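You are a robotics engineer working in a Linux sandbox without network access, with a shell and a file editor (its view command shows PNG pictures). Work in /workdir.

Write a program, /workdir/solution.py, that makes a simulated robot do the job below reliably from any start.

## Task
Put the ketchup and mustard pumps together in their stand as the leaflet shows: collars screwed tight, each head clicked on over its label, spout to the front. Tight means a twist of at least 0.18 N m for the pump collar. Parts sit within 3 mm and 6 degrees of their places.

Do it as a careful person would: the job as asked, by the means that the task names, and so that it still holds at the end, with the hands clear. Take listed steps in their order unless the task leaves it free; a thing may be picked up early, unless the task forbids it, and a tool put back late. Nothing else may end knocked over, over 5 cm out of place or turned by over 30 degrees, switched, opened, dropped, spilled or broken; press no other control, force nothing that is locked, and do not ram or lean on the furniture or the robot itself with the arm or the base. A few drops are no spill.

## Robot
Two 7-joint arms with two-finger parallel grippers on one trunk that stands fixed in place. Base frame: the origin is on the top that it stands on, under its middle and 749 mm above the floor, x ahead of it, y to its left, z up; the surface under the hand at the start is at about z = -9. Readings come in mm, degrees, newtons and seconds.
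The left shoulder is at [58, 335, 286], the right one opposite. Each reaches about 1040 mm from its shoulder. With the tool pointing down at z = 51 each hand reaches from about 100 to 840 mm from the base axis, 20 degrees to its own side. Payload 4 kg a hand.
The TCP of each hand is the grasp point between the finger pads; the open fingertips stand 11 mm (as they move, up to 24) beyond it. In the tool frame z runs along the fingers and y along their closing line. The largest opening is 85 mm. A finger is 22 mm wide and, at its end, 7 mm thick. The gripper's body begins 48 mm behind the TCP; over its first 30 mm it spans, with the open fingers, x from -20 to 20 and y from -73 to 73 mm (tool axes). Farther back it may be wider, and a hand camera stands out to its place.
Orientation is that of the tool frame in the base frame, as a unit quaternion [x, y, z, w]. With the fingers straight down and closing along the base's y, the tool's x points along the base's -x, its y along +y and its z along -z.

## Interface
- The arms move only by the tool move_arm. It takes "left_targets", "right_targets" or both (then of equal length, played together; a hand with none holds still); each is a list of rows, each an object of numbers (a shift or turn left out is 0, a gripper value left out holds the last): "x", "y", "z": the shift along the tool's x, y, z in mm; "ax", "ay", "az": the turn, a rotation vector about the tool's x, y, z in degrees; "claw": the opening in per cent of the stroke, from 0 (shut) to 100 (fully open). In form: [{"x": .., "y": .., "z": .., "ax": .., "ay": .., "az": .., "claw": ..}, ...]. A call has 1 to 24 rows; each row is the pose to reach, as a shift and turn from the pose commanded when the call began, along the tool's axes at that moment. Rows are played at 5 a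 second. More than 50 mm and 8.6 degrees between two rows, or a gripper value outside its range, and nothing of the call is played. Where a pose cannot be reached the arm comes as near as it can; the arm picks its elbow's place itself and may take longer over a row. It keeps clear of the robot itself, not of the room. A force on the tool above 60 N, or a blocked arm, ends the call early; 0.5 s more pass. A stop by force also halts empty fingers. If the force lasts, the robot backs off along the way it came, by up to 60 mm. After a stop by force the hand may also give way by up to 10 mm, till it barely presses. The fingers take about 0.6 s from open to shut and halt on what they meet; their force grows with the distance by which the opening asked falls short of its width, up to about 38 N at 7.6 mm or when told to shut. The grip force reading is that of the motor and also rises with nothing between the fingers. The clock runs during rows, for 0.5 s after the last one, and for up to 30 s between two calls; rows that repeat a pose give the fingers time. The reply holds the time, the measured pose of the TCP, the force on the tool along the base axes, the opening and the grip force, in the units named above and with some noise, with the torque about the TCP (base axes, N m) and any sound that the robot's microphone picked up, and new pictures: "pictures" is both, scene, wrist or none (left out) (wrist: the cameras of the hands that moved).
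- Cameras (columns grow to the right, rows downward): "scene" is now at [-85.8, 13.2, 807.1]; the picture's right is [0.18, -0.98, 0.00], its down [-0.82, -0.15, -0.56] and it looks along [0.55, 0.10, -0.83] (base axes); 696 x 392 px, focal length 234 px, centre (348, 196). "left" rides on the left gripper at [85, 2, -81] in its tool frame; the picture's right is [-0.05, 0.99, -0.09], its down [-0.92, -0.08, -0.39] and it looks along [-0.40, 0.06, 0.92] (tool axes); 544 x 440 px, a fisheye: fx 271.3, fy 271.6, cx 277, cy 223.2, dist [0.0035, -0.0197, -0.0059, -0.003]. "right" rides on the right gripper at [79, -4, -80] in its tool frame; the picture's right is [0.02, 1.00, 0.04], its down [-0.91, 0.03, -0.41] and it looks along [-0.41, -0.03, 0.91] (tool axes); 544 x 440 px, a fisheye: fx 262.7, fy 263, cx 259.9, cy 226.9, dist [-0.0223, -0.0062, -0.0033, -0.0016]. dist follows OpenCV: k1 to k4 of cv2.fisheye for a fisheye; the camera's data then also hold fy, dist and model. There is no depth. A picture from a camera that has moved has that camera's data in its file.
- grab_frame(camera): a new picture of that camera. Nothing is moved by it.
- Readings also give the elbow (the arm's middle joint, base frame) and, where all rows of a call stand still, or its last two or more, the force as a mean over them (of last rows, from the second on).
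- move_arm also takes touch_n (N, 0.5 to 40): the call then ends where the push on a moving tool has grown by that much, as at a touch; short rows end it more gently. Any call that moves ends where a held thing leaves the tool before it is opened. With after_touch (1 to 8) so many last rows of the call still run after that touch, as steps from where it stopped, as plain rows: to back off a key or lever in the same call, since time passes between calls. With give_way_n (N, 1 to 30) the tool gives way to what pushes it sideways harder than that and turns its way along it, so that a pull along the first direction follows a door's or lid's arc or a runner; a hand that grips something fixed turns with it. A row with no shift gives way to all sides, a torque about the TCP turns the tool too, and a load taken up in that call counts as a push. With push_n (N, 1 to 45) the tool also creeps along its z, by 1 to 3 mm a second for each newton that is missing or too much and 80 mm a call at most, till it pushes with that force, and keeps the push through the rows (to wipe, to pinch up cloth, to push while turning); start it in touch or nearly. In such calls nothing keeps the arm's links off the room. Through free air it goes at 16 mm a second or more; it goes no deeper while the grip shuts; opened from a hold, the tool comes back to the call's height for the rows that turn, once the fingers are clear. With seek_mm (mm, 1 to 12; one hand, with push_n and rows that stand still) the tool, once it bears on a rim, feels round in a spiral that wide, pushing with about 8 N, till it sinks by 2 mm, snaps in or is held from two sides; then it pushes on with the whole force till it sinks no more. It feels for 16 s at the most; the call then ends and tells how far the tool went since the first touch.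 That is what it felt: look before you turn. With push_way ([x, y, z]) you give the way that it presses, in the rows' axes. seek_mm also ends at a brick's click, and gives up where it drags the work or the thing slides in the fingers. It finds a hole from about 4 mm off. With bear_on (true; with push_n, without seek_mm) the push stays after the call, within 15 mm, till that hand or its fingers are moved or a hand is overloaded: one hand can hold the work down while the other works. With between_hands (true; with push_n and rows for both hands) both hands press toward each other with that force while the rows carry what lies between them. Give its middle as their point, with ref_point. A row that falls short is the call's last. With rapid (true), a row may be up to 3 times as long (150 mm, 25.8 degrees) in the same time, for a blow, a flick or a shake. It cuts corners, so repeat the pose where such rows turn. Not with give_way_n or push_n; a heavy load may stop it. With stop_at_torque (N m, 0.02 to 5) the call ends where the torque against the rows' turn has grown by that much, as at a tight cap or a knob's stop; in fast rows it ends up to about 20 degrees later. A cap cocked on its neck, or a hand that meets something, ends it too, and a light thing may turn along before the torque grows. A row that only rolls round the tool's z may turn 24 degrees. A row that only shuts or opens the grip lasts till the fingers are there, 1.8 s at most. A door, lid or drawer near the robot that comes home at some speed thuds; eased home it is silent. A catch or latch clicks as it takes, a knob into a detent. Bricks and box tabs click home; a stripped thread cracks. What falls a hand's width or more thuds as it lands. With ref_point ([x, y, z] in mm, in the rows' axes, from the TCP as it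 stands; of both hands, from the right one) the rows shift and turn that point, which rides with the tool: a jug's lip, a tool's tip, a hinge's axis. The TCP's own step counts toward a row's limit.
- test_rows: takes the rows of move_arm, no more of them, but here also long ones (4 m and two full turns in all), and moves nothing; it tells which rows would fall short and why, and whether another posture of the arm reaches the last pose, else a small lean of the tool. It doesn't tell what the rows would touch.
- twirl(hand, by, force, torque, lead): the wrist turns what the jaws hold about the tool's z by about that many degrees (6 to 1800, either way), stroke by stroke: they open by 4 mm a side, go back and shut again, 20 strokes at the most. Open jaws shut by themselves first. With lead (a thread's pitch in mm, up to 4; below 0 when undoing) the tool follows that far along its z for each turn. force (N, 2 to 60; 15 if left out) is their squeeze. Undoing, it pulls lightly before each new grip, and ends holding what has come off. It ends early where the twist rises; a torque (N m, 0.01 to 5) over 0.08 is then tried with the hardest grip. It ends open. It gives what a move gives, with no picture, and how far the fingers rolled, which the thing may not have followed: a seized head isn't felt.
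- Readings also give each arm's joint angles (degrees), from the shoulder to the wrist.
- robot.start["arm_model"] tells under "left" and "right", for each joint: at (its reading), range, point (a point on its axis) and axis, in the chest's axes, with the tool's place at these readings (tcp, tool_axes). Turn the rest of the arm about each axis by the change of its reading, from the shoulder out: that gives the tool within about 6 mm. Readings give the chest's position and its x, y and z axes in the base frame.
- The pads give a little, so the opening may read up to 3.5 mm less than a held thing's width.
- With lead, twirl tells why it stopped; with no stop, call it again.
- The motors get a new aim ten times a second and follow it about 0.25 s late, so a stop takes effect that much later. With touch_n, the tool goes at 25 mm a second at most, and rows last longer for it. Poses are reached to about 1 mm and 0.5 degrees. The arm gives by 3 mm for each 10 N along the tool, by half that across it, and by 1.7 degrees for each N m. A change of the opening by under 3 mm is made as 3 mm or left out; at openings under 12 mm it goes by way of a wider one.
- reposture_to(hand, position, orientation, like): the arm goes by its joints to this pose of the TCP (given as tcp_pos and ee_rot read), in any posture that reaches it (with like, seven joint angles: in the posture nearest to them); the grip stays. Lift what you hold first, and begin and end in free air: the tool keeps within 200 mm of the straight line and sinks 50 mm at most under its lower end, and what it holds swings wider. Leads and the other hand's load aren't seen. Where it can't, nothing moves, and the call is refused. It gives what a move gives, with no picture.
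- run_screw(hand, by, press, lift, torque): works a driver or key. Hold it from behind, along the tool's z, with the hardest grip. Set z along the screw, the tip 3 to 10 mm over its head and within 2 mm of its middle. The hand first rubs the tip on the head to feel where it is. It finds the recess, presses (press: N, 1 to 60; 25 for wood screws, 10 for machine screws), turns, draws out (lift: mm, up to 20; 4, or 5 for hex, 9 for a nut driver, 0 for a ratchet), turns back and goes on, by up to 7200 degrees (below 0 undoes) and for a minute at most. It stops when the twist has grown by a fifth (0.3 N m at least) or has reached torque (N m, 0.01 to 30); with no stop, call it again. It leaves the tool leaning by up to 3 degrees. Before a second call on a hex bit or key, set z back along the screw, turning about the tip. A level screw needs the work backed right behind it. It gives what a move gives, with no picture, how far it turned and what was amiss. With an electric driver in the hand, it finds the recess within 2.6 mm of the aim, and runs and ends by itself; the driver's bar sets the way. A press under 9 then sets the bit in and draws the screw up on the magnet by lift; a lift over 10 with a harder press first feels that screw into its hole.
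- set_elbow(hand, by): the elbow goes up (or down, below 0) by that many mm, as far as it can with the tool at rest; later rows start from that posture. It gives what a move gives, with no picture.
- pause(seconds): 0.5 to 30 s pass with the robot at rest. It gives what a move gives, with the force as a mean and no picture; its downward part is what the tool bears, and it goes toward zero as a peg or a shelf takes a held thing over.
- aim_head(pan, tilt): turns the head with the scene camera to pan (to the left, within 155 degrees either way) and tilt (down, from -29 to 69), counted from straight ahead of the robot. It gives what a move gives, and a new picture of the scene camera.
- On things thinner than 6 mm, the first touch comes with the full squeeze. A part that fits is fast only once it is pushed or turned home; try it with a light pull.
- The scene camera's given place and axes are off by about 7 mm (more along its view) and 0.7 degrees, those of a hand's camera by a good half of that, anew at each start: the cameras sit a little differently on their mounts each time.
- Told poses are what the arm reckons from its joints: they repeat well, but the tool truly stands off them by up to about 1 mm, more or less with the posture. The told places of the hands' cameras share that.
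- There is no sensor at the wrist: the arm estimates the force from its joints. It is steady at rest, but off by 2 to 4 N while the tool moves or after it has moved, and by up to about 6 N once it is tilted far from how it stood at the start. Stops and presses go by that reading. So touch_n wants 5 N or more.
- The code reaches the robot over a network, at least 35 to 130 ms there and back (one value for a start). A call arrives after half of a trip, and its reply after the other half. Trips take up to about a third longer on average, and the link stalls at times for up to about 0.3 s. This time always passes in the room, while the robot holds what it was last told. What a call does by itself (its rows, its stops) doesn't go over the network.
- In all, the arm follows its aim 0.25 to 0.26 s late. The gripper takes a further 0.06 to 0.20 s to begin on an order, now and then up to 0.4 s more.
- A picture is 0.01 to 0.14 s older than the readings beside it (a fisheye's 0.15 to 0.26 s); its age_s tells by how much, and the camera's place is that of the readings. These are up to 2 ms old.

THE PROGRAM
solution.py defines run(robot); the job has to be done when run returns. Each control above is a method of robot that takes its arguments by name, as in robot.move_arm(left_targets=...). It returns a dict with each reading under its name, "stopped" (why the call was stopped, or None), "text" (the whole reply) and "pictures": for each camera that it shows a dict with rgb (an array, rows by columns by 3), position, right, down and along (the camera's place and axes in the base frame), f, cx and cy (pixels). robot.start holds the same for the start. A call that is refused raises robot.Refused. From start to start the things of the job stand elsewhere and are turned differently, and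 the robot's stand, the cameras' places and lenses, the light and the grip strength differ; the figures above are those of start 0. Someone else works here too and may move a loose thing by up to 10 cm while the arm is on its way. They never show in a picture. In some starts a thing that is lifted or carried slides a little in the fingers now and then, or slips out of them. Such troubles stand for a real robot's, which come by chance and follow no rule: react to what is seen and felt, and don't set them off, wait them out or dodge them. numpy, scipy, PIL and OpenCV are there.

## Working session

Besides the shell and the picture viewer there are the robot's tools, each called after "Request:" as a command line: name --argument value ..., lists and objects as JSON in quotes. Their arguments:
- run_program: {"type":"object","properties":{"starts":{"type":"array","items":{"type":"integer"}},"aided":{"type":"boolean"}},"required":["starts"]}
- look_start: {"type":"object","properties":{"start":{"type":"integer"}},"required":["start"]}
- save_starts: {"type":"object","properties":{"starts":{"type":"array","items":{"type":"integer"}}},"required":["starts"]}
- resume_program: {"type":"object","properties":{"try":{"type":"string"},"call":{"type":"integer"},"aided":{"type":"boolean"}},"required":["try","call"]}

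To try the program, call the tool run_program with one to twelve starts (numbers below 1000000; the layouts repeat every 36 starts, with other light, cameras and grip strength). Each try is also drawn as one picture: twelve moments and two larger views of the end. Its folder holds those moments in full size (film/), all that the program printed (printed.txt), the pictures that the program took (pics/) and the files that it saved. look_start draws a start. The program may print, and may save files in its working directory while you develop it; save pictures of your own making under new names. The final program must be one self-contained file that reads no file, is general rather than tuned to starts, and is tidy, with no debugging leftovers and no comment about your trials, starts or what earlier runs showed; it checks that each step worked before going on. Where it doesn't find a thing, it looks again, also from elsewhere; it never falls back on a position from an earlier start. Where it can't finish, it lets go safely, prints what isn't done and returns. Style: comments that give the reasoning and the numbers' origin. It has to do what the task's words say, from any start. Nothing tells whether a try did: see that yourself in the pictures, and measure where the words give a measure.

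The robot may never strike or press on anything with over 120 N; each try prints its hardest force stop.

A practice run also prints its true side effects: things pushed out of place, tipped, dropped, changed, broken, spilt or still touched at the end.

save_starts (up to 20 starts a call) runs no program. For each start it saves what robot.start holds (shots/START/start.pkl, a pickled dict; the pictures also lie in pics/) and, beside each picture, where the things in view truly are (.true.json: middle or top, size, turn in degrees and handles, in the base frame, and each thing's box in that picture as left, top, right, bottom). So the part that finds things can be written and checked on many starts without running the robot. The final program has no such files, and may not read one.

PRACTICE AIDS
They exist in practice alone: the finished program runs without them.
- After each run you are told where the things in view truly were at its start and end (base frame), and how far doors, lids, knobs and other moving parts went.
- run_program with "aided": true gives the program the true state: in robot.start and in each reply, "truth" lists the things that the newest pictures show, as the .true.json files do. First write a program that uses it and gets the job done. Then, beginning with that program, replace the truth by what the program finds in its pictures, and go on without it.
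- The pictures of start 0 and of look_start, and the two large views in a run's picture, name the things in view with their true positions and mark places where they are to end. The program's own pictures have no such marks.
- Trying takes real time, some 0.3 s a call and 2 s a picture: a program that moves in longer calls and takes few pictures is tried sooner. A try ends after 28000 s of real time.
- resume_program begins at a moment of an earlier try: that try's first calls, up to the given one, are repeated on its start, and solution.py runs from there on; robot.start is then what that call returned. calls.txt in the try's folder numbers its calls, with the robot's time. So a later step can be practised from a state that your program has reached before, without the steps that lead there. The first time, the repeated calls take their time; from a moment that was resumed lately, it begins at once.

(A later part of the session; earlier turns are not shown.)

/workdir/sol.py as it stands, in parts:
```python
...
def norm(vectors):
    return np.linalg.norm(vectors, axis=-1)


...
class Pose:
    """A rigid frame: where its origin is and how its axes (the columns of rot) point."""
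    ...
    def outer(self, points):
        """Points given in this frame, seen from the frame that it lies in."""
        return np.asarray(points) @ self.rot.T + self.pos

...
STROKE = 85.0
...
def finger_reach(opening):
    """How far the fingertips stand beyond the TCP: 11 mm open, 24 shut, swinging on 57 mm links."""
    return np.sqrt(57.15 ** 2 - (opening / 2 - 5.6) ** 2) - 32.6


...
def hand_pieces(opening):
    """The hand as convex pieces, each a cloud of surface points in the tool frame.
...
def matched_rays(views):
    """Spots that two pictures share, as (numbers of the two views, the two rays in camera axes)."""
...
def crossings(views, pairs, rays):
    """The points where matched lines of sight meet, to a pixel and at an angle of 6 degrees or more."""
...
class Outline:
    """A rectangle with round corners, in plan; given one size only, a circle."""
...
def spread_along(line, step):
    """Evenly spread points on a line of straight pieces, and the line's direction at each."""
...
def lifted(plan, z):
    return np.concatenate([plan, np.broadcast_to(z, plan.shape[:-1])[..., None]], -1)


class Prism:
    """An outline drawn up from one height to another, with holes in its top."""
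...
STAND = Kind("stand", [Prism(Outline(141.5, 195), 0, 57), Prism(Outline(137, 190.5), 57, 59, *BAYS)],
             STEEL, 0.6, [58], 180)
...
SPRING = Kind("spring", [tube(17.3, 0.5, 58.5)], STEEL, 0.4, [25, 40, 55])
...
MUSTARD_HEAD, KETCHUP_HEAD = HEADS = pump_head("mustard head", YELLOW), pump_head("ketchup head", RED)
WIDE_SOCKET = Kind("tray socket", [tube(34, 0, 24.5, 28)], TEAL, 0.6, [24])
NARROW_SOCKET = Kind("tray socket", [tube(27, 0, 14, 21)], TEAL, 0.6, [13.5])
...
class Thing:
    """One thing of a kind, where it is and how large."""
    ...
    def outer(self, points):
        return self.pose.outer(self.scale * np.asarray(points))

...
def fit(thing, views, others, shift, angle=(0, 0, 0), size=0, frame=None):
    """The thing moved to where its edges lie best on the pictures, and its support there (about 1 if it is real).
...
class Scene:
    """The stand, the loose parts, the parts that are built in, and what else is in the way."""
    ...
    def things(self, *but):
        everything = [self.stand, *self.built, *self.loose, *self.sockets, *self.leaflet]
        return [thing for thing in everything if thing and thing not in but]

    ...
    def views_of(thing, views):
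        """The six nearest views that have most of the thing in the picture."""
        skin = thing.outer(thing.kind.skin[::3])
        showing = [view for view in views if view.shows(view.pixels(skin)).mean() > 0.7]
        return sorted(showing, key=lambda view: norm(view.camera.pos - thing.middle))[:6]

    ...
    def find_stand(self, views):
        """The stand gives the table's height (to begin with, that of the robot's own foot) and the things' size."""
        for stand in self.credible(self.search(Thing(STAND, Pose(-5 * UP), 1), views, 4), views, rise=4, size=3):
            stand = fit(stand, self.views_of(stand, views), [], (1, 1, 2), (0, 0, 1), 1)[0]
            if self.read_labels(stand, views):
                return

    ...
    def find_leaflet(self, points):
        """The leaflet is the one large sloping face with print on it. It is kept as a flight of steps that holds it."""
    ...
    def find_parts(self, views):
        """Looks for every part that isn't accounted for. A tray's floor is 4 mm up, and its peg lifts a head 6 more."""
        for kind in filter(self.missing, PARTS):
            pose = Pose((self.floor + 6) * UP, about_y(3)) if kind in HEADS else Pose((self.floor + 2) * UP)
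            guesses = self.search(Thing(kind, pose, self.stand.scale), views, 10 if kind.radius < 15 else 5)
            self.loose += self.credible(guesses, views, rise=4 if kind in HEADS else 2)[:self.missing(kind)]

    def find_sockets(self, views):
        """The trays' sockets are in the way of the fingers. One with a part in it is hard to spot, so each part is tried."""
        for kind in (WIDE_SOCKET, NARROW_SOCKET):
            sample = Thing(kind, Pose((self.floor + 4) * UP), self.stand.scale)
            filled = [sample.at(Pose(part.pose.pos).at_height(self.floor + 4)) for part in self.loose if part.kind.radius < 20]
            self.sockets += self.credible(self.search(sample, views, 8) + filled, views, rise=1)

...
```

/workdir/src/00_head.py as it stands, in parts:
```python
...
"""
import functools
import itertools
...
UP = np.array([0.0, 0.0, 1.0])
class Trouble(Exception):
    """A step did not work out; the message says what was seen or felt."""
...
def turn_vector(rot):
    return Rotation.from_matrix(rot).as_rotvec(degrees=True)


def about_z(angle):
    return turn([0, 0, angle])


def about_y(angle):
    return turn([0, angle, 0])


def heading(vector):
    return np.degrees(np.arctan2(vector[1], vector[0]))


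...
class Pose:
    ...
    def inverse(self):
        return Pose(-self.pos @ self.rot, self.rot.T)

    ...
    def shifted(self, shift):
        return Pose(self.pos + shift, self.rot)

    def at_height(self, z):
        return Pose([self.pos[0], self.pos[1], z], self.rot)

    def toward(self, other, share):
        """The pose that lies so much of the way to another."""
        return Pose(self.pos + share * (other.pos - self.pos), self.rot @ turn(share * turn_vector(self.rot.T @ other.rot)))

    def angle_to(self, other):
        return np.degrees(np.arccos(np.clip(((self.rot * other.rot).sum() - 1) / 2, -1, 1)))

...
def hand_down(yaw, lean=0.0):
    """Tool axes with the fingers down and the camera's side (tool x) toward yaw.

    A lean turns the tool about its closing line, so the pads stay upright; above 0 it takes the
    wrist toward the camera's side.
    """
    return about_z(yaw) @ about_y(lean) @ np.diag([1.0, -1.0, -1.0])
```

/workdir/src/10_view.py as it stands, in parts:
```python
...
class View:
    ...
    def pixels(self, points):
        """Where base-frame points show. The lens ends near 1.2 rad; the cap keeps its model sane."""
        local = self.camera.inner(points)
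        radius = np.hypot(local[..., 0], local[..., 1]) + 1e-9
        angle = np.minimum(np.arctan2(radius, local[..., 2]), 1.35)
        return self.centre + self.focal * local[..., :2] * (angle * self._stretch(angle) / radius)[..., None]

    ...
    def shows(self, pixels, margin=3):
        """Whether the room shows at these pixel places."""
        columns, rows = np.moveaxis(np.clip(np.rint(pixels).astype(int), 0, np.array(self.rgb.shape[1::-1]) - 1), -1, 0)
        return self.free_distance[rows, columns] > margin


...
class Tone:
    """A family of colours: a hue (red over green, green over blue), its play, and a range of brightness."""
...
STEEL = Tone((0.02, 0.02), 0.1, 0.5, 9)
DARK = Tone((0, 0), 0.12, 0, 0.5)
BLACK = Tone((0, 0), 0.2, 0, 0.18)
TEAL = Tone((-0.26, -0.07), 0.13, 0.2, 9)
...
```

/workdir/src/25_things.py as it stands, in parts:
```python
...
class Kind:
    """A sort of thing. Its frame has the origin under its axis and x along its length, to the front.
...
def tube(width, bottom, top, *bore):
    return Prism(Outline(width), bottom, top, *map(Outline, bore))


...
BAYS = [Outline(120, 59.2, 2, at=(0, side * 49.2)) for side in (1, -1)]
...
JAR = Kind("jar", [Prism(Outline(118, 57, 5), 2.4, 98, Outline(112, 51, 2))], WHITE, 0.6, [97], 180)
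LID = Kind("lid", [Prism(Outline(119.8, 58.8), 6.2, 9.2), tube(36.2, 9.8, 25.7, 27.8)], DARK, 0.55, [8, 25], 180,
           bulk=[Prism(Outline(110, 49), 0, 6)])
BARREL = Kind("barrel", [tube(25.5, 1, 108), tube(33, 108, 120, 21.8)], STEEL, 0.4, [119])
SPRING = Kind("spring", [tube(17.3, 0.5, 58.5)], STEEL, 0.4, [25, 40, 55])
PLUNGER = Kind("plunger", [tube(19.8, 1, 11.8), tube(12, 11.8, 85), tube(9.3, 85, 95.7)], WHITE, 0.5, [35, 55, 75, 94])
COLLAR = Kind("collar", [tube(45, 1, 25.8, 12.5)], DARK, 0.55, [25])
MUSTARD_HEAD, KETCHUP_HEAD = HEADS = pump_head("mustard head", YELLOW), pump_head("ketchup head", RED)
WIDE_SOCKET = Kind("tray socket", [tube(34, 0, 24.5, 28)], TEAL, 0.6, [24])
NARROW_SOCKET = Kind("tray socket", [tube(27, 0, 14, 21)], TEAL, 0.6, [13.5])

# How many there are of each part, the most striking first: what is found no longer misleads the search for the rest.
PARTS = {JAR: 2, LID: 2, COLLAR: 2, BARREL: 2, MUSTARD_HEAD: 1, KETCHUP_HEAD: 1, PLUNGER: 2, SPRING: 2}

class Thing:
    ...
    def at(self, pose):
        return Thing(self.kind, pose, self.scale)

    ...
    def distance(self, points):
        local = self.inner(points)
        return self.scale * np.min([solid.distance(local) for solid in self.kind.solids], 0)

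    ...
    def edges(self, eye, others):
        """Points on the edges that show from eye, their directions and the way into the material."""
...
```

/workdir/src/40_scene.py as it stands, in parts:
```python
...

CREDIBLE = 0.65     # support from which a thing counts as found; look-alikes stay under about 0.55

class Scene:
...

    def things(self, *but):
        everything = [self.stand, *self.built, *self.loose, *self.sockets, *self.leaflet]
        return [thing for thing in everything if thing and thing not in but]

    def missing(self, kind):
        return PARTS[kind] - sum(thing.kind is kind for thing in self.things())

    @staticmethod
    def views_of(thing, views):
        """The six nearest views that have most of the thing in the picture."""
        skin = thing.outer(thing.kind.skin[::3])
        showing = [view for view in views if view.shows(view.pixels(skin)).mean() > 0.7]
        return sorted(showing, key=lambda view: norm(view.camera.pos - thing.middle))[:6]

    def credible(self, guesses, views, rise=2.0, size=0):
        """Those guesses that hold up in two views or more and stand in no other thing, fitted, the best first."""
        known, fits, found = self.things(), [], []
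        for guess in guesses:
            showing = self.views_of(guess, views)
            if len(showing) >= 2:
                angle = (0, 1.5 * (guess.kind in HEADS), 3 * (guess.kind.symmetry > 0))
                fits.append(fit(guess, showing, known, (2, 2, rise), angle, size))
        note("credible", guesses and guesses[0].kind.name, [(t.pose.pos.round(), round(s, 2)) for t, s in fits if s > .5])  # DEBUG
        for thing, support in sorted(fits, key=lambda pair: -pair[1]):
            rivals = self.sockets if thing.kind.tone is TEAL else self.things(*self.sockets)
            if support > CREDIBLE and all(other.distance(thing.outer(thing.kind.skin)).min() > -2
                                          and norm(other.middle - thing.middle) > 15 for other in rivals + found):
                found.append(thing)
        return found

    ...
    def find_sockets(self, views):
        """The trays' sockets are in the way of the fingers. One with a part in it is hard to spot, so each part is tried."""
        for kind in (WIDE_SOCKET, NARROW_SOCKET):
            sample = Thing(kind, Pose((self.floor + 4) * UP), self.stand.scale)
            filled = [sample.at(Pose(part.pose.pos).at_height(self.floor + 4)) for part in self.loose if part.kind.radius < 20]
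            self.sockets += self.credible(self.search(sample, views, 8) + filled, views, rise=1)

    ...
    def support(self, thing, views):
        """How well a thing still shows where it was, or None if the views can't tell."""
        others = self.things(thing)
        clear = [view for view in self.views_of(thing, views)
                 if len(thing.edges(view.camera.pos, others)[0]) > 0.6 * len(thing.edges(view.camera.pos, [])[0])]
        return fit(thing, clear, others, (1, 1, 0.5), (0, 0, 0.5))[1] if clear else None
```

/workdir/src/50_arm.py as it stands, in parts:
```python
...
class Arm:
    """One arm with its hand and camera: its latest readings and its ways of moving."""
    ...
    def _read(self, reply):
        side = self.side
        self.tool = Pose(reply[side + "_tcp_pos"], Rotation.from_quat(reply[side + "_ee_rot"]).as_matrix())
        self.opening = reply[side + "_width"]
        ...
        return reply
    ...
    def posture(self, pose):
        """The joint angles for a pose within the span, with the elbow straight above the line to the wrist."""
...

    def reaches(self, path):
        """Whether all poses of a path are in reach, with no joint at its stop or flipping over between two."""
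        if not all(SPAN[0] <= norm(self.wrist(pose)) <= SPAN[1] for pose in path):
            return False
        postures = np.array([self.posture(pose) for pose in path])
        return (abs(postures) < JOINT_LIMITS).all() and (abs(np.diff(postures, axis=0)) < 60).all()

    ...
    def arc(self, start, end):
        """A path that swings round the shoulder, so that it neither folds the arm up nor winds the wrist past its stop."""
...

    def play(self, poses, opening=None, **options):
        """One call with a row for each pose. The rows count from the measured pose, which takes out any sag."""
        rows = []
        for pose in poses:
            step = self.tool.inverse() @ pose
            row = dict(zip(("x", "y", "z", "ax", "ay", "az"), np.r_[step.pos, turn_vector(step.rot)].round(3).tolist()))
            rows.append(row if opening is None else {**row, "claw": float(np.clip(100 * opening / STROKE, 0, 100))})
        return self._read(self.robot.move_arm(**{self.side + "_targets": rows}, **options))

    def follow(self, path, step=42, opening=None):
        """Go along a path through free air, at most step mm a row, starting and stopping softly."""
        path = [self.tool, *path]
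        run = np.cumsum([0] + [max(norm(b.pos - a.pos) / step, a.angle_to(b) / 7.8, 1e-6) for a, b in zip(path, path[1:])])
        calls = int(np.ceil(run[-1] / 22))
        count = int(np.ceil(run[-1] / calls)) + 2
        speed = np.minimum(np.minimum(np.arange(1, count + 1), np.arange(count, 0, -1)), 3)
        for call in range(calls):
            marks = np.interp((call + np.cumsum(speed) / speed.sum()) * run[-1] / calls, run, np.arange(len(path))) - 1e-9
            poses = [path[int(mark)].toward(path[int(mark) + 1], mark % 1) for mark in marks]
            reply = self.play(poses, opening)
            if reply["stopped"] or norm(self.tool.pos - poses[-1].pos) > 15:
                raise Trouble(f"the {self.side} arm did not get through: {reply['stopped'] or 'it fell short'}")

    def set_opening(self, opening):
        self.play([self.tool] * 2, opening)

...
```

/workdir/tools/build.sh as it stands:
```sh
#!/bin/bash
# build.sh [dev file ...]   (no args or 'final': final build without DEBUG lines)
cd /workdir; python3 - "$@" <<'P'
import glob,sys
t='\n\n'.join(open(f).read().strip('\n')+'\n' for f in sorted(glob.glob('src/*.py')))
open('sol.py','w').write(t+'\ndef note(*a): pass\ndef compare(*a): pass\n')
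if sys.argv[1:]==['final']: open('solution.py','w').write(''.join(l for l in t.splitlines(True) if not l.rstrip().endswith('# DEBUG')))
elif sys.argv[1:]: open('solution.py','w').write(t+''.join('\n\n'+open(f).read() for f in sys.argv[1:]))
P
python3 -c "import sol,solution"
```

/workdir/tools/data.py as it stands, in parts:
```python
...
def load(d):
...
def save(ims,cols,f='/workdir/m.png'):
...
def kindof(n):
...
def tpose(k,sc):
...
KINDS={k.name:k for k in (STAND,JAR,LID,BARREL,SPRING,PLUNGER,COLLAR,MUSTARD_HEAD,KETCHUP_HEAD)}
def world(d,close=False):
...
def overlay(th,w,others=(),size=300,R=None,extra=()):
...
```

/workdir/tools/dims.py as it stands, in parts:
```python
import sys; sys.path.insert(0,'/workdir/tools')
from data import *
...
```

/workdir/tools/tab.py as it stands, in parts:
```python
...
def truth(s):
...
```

```bash
cd /workdir && cat > /tmp/a.py <<'E'
import sys; sys.path.insert(0,'/workdir/tools')
from data import *
ims=[]
d='runs/011_start77'
v,T,tt=world(d); sol.note=lambda *a: a[1] in('spring','tray socket') and print(str(a).replace('array','').replace('np.float64','').replace(' ',''))
S=Scene(); S.find_stand(v); S.find_leaflet(crossings(v,*matched_rays(v))); S.find_parts(v)
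for th in [S.loose[-1]]+[t for t in T if t.kind is SPRING and t.pose.pos[0]<100]:
    V=S.views_of(th,v); ims+=[overlay(th,w,size=220,R=36) for w in V]+[np.zeros((9,9,3))]*(6-len(V))
v,T,tt=world('runs/011_start82'); S=Scene(); S.find_stand(v); S.loose=[t for t in T if t.kind is not STAND]; S.find_sockets(v)
for t in tt:
    if 'tray' in t['name']:
        for k,q in((WIDE_SOCKET,(39.5,64,4)),(NARROW_SOCKET,(39.5,0,4)),(NARROW_SOCKET,(100,64,4))):
            th=Thing(k,Pose(tpose(t,T[0].scale).outer(T[0].scale*np.array(q)*[1,1 if 'ketc' in t['name'] else -1,1])),T[0].scale)
            if min(norm(s.middle-th.middle) for s in S.sockets)>6:
                V=S.views_of(th,v); print(th.pose.pos,fit(th,V,S.things(),(2,2,1))[1]); ims+=[overlay(th,w,S.things(),size=220,R=36) for w in V]+[np.zeros((9,9,3))]*(6-len(V))
save(ims,6)
E
python3 /tmp/a.py
```

```text
('credible','spring',[(([315.,172.,-0.]),(1.05)),(([76.,144.,-2.]),(0.68)),(([250.,-669.,0.]),(0.74)),(([942.,622.,0.]),(0.52)),(([233.,-666.,1.]),(0.91))])
('credible','traysocket',[(([619.,-197.,-3.]),(0.94)),(([324.,166.,-3.]),(0.78))])
('credible','traysocket',[(([373.,202.,-3.]),(0.81)),(([666.,-159.,-3.]),(0.93)),(([659.,-247.,-4.]),(0.62)),(([240.,142.,-2.]),(0.51)),(([287.,218.,-4.]),(0.55))])
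[286.95 218.21  -3.5 ] 0.5589505085212295
[ 658.69 -248.15   -3.5 ] 0.6305838132218182
```

View /workdir/m.png

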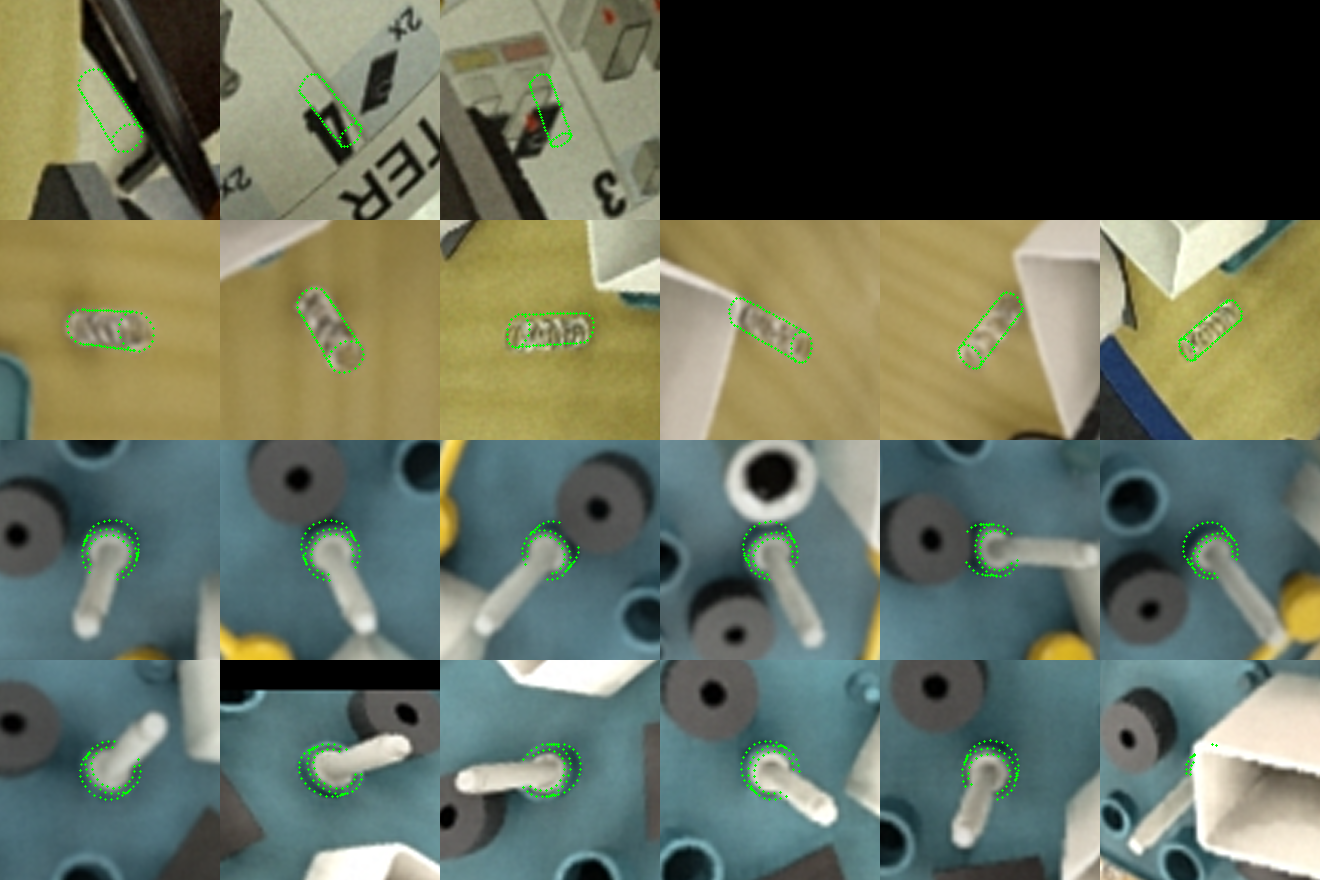

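```bash
cd /workdir && python3 - <<'E'
p='src/25_things.py'; s=open(p).read()
a=s.index("WIDE_SOCKET ="); b=s.index("\n# How many there")
s=s[:a]+'''SOCKETS = {part: Kind("tray socket", [tube(bore + 6, 0, height, bore)], TEAL, 0.55, [height - 0.5])
           for part, bore, height in ((BARREL, 28, 24.5), (PLUNGER, 22.5, 14), (SPRING, 20.5, 14))}
'''+s[b:]
s=s.replace('[tube(17.3, 0.5, 58.5)], STEEL','[tube(17.3, 0.5, 58.5)], COILS')
open(p,'w').write(s)
p='src/10_view.py'; s=open(p).read()
s=s.replace("DARK = Tone","COILS = Tone((0.03, 0.06), 0.12, 0.5, 9)    # steel with the table showing through\nDARK = Tone")
open(p,'w').write(s)
p='src/40_scene.py'; s=open(p).read()
a=s.index("    @staticmethod\n    def views_of"); b=s.index("    def credible")
s=s[:a]+'''    def views_of(self, thing, views):
        """The six nearest views in which most of the thing is in the picture and hidden by nothing but what it sits in."""
        others = [other for other in self.things(thing) if other.distance(thing.outer(thing.kind.skin)).min() > 3]

        def is_clear(view):
            shown = view.shows(view.pixels(thing.edges(view.camera.pos, others)[0]))
            return shown.sum() > 0.6 * len(thing.edges(view.camera.pos, [])[0])

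        near = [view for view in views if norm(view.camera.pos - thing.middle) < 600]
        return list(itertools.islice(filter(is_clear, sorted(near, key=lambda v: norm(v.camera.pos - thing.middle))), 6))

'''+s[b:]
s=s.replace("for kind in (WIDE_SOCKET, NARROW_SOCKET):","for guest, kind in SOCKETS.items():").replace("if part.kind.radius < 20]","if part.kind is guest]")
s=s[:s.index("        others = self.things(thing)\n        clear")]+'''        clear = self.views_of(thing, views)
        return fit(thing, clear, self.things(thing), (1, 1, 0.5), (0, 0, 0.5))[1] if clear else None
'''
s=s.replace("CREDIBLE = 0.65 ","CREDIBLE = 0.62 ")
open(p,'w').write(s)
E
cat > src/60_plan.py <<'E'
# ---------------------------------------------------------------- planning grips and ways

class Step:
    """One step of the leaflet. Heights are those over the table, measured on a built pump.

    home: where the part's foot ends; entry: where its foot can first meet what is built already;
    ledge: what the fingertips have to stay above; width, depth: how thick the part is where it is
    gripped, and how far below its top the fingertips go.
    """

    def __init__(self, kinds, home, entry, ledge, width, depth):
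        self.kinds, self.home, self.entry, self.ledge, self.width, self.depth = kinds, home, entry, ledge, width, depth


STEPS = [Step([JAR], 6, 59, 59, 57, 28),
         Step([LID], 98, 104, 107, 36, 13.5),
         Step([BARREL], 15, 123.5, 123.5, 33, 13),
         Step([SPRING], 20, 135, 135, 18, 14),
         Step([PLUNGER], 79, 135, 135, 12, 30),
         Step([COLLAR], 119, 175, 107, 45, 17),
         Step(HEADS, 160, 175, 139, 35, 18)]
STEP_OF = {kind: step for step in STEPS for kind in step.kinds}

# The robot's own parts that stand on the table, with some room round them.
MAST = Thing(Kind("mast", [tube(124, -20, 900)]), Pose(), 1)
ARM_FOOT = Kind("arm's foot", [tube(104, -20, 345)])
RESTING_ARM = Kind("resting arm", [Prism(Outline(460, 116, 55, at=(175, 0)), 280, 900),
                                   Prism(Outline(220, 180, 80, at=(430, 0)), 300, 900)])
REST_AZIMUTH = 42


class Grip:
    """A way to hold a part: the tool's pose in the part's frame, the width between the pads, and the opening to come with."""

    def __init__(self, part, spot, width, yaw, lean, gap):
        self.width, self.lean, self.opening = width, lean, width + 2 * gap
        # A leaning pad reaches deepest with a corner, 11 mm off its middle. Its middle line crosses the part's
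        # axis a little behind the tip, so that it still bears on a good length.
        depth, angle = part.scale * STEP_OF[part.kind].depth, np.radians(abs(lean))
        behind = min(depth / 2, 8)
        crossing = part.scale * np.array([*spot, part.kind.height]) - (depth - behind * np.cos(angle) - 11 * np.sin(angle)) * UP
        self.tool = Pose(crossing, hand_down(yaw, lean)) @ Pose((behind - finger_reach(width)) * UP)


def grips(part, lean):
    """The ways to take a part with a given lean, each with a cost for being awkward."""
    width = part.scale * STEP_OF[part.kind].width
    if part.kind is JAR:    # across its width, else by a wall
        holds = [((x, 0), width, yaw, abs(x) / 20) for x in (0, -22, 22) for yaw in (0, 180)]
        holds += [((0, y), 3, yaw, 4) for y in (-27, 27) for yaw in (0, 180)]
        holds += [((x, 0), 3, yaw, 5) for x in (-57.5, 57.5) for yaw in (90, 270)]
    elif part.kind in HEADS:    # the spout has to pass between the fingers, best toward the camera
        holds = [((0, 0), width, yaw + off, abs(off) / 30 + yaw / 360) for yaw in (0, 180) for off in (0, -15, 15, -30, 30)]
    else:
        holds = [((0, 0), width, yaw, 0) for yaw in range(0, 360, 15)]
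    return [(cost + (gap < 7), Grip(part, spot, width, yaw, lean, gap)) for spot, width, yaw, cost in holds
            for gap in (7, 4.5)]


@functools.lru_cache(None)
def hand_cloud(opening):
    """The hand's surface, thinned to one point in each 5 mm cell; the outermost, which lie lowest, are kept."""
    points = np.vstack(hand_pieces(opening))
    points = points[np.argsort(-abs(points[:, :2]).sum(1) - points[:, 2])]
    return points[np.unique(np.rint(points / 5), axis=0, return_index=True)[1]]


def clearance(points, obstacles, enough):
    """The least distance between points and obstacles, as far as it is under enough."""
    low, high = points.min(0), points.max(0)
    for thing in obstacles:
        middle, extent = thing.middle, thing.extent + max(enough, 0)
        if norm(np.clip(middle, low, high) - middle) < extent:
            near = points[((points - middle) ** 2).sum(1) < extent ** 2]
            enough = thing.distance(near).min(initial=enough)
    return enough


def squeeze_cost(room):
    """Nothing for 9 mm of room or more; under 1.5 mm, which is how well things are measured, it won't do."""
    return max(9 - room, 0) ** 2 / 7 if room > 1.5 else np.inf


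class Planner:
    """Chooses grips and ways for one arm."""

    def __init__(self, scene, arm, other):
        self.scene, self.arm = scene, arm
        foot = Pose(other.shoulder, about_z(other.sign * REST_AZIMUTH)).at_height(0)
        self.robot_parts = [MAST, Thing(ARM_FOOT, foot, 1), Thing(RESTING_ARM, foot, 1)]
        self.own_foot = Thing(ARM_FOOT, Pose(arm.shoulder).at_height(0), 1)

    def room(self, pose, opening, held=None, but=None, enough=9):
        """How far the hand, what it holds (given in the tool's frame) and the arm's links stay off everything."""
        obstacles = self.scene.things(but) + self.robot_parts
        cloud = hand_cloud(round(opening))
        if held:
            cloud = np.vstack([cloud, held.outer(held.kind.skin)])
        # The links are 46 mm in radius, and the elbow may stray from where it is reckoned.
        return min(clearance(pose.outer(cloud), obstacles + [self.own_foot], enough),
                   clearance(self.arm.links(pose), obstacles, enough + 56) - 56)

    def strain(self, pose):
        """A cost for working at a pose: a wrist rolled far, or so straight that small moves spin it."""
        if not self.arm.reaches([pose, pose.shifted(20 * UP)]):
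            return np.inf
        twist, bend, roll = abs(self.arm.posture(pose)[4:])
        return roll / 150 + (max(roll, twist, 125) - 125) / 8 + max(20 - bend, 0) / 5

    def way(self, start, end, opening, held=None):
        """Up, across and down: three paths, the middle one clear of all by 25 mm and above any loose part."""
        hang = 25 if not held else max(25, end.pos[2] - end.outer(held.outer(held.kind.skin))[:, 2].min())
        for z in np.arange(max(start.pos[2], end.pos[2], self.scene.floor + 145 + hang), 480, 30):
            corners = [start, start.at_height(z), end.at_height(z), end]
            up, across, down = legs = [self.arm.arc(a, b) for a, b in zip(corners, corners[1:])]
            if self.arm.reaches(across + down) and all(self.room(pose, opening, held, enough=26) > 25 for pose in across):
                return legs
        return None

    def seat(self, kind, bay):
        """Where a part belongs, if all were true to the drawing."""
        stand = self.scene.stand
        return Pose(stand.outer(lifted(self.scene.bays[bay].at, STEP_OF[kind].home)), stand.pose.rot)

    def heights(self, part, tool, grip):
        """How far above its seat a held part enters, and how far above it the fingers have to let go."""
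        step = STEP_OF[part.kind]
        lowest = tool.outer(hand_cloud(round(grip.width)))[:, 2].min()
        return part.scale * (step.entry - step.home), max(part.scale * (step.ledge - step.home) + 2 - lowest, 0)

    def settings(self, part, grip, bay):
        """The ways to set a gripped part in, the best first: cost, its turn in the seat, and the tool's pose over it."""
        entry, let_go = self.heights(part, grip.tool, grip)
        found = []
        for yaw in range(0, 360, part.kind.symmetry or 30):
            tool = self.seat(part.kind, bay) @ Pose(rot=about_z(yaw)) @ grip.tool
            cost = max(self.strain(tool.shifted(rise * UP)) for rise in (let_go, entry))
            if cost < np.inf:
                cost += squeeze_cost(self.room(tool.shifted((let_go + 7) * UP), grip.opening))
                found.append((cost, yaw, tool.shifted((entry + OVERLOOK) * UP)))
        return sorted((setting for setting in found if setting[0] < np.inf), key=lambda setting: setting[0])

    def best_plan(self, part, bay, failed, limit):
        """The cheapest plan to bring a part to a bay, if one costs less than limit. failed: tool poses to shun."""
        best = None
        for lean in (0, -8, 8, -16, 16, -24, 24, -32, 32, -40, 40):
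            rated = []
            for cost, grip in grips(part, lean) if abs(lean) / 8 < limit else []:
                tool = part.pose @ grip.tool
                shunned = sum(arm is self.arm and norm(tool.pos - pose.pos) < 25 and tool.angle_to(pose) < 25
                              for arm, pose in failed)
                rated.append((cost + abs(lean) / 8 + self.strain(tool) + 6 * shunned, grip, tool))
            for cost, grip, tool in sorted(rated, key=lambda entry: entry[0]):
                if cost >= limit:
                    break
                cost += squeeze_cost(self.room(tool, grip.opening, but=part))
                if cost >= limit or part.distance(tool.outer(hand_cloud(round(grip.opening)))).min() < 1:
                    continue
                held, lifted_tool = part.at(grip.tool.inverse()), tool.shifted((part.kind.height + 40) * UP)
                for more, _, over in self.settings(part, grip, bay)[:3]:
                    if cost + more < limit and self.way(lifted_tool, over, grip.width, held):
                        limit = cost + more
                        best = Plan(limit, self, part, grip, bay)
        return best


Plan = collections.namedtuple("Plan", "cost planner part grip bay")
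OVERLOOK = 60   # mm over a goal from which the camera sees it past the fingers and what they hold
E
python3 - <<'E'
p='/workdir/src/50_arm.py'; s=open(p).read()
s=s.replace("    def reaches(self, path):",'''    def links(self, pose):
        """Points along the middle of the arm, from behind the hand to near the shoulder."""
        wrist = self.wrist(pose)
        elbow = about_z(heading(wrist)) @ about_y(self.posture(pose)[1]) @ UP * self.upper
        return self.shoulder + spread_along([wrist + 130 * pose.rot[:, 2], wrist, elbow, elbow / 3], 30)[0]

    def reaches(self, path):''')
a=s.index("    def play("); b=s.index("    def follow(")
s=s[:a]+'''    def _rows(self, poses, opening=None):
        """The rows count from the measured pose, not the commanded one, which takes out any sag."""
        rows = []
        for pose in poses:
            step = self.tool.inverse() @ pose
            row = dict(zip(("x", "y", "z", "ax", "ay", "az"), np.r_[step.pos, turn_vector(step.rot)].round(3).tolist()))
            rows.append(row if opening is None else {**row, "claw": float(np.clip(100 * opening / STROKE, 0, 100))})
        return {self.side + "_targets": rows}

    def play(self, poses, opening=None, **options):
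        return self._read(self.robot.move_arm(**self._rows(poses, opening), **options))

'''+s[b:]
s=s.replace("""            reply = self.play(poses, opening)
""","""            if "fall short" in self.robot.test_rows(**self._rows(poses))["text"]:
                raise Trouble(f"the {self.side} arm can't go that way")
            reply = self.play(poses, opening)
""")
s=s.replace("    def set_opening(",'''    def feel(self, goal, step, force=8):
        """Go straight to a pose, step mm a row, unless something is touched first. Tells whether it was."""
        start = self.tool
        count = int(max(norm(goal.pos - start.pos) / step, start.angle_to(goal) / 4)) + 1
        for shares in np.array_split(np.arange(1, count + 1) / count, (count + 23) // 24):
            if self.play([start.toward(goal, share) for share in shares], touch_n=force)["stopped"]:
                return True
        return False

    def twirl(self, **options):
        return self._read(self.robot.twirl(hand=self.side, **options))

    def set_opening(''')
open(p,'w').write(s)
p='/workdir/src/00_head.py'; s=open(p).read()
s=s.replace("import functools","import collections\nimport functools")
open(p,'w').write(s)
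E
tools/build.sh; cat > tools/plantest.py <<'E'
import sys; sys.path.insert(0,'/workdir/tools')
from data import *
from tab import truth
from multiprocessing import Pool
cv2.setNumThreads(1)
def one(s):
    tt={(k['name'],tuple(k['centre'])):k for k in truth(s)}
    for f in glob.glob('runs/*/survey.pkl'):
        if int(f.split('start')[1].split('/')[0])%36==s: tt.update({(k['name'],tuple(k['centre'])):k for k in pickle.load(open(f,'rb'))['truth']}); break
    tt=list(tt.values()); sc=np.mean([k['size'][2]/120 for k in tt if 'barrel' in k['name']])
    T=[Thing(KINDS[kindof(k['name'])],tpose(k,sc),sc) for k in tt if kindof(k['name']) in KINDS]
    S=Scene(); S.loose=[t for t in T if t.kind is not STAND]
    if len(S.loose)==len(T): return f'{s} no stand'
    S.stand=[t for t in T if t.kind is STAND][0]; S.bays=dict(zip(HEADS,BAYS)); S.pumps={h:[] for h in HEADS}
    for t in tt:
        if 'tray' in t['name']:
            for k,q in zip(SOCKETS.values(),((39.5,64,4),(39.5,0,4),(100,64,4))): S.sockets.append(Thing(k,Pose(tpose(t,sc).outer(sc*np.array(q)*[1,1 if 'ketc' in t['name'] else -1,1])),sc))
        if 'leaflet' in t['name']:
            F=Pose(t['centre'],about_z(t['yaw']-90)).at_height(S.floor); S.find_leaflet(F.outer([(t['size'][1]/2-z/2,y,z) for y in np.linspace(-175,175,20) for z in range(30,200,20)]))
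    class R: start=pickle.load(open(f'shots/{s}/start.pkl','rb'))
    A=[Arm(R,'left'),Arm(R,'right')]; P=[Planner(S,*A),Planner(S,*A[::-1])]; out=f'{s}:'; t0=time.time()
    for step in STEPS:
        for bay in HEADS:
            best=None
            for part in [p for p in S.loose if p.kind in step.kinds and (p.kind not in HEADS or p.kind is bay)]:
                for pl in P: best=pl.best_plan(part,bay,[],best.cost if best else 30) or best
            if not best: out+=f' {step.kinds[0].name}:NONE'; continue
            g=best.grip; room=best.planner.room(best.part.pose@g.tool,g.opening,but=best.part)
            if best.cost>2: out+=f' {best.part.kind.name[:4]}({best.planner.arm.side[0]} c{best.cost:.0f} l{g.lean} r{room:.0f} w{g.width:.0f})'
            S.loose.remove(best.part); S.pumps[bay].append(best.part.at(best.planner.seat(best.part.kind,bay)))
    return out+' %.0fs'%(time.time()-t0)
with Pool(2) as p:
    for o in p.imap(one,range(20)): print(o)
E
OMP_NUM_THREADS=1 python3 tools/plantest.py
```

```text
0: jar(r c2 l16 r9 w57) 3s
1: lid(r c2 l0 r5 w37) ketc(r c3 l-16 r9 w36) 5s
2: 2s
3: jar(l c5 l40 r9 w55) spri(r c3 l16 r9 w17) 4s
4: 2s
5: barr(l c3 l24 r9 w34) spri(r c3 l24 r9 w18) mustard head:NONE 7s
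6: coll(l c3 l0 r6 w43) 3s
7: spri(l c3 l24 r9 w17) mustard head:NONE 11s
8: jar(r c8 l16 r9 w3) coll(r c6 l-16 r4 w44) 6s
9: 3s
10: jar(r c6 l0 r9 w3) coll(r c3 l0 r6 w45) 4s
11: jar(r c2 l8 r6 w54) must(l c4 l24 r9 w33) 3s
12: lid(l c2 l0 r5 w37) must(l c5 l32 r9 w36) 7s
13: must(l c2 l0 r7 w35) 3s
14: 3s
15: barr(r c2 l-16 r9 w32) must(l c3 l16 r9 w34) 3s
16: jar(r c3 l16 r9 w56) jar(r c4 l24 r7 w56) barr(l c3 l24 r9 w32) must(r c3 l8 r9 w34) 5s
17: 2s
18 no stand
19: barr(r c2 l-16 r9 w32) spri(r c2 l16 r9 w18) 6s
```

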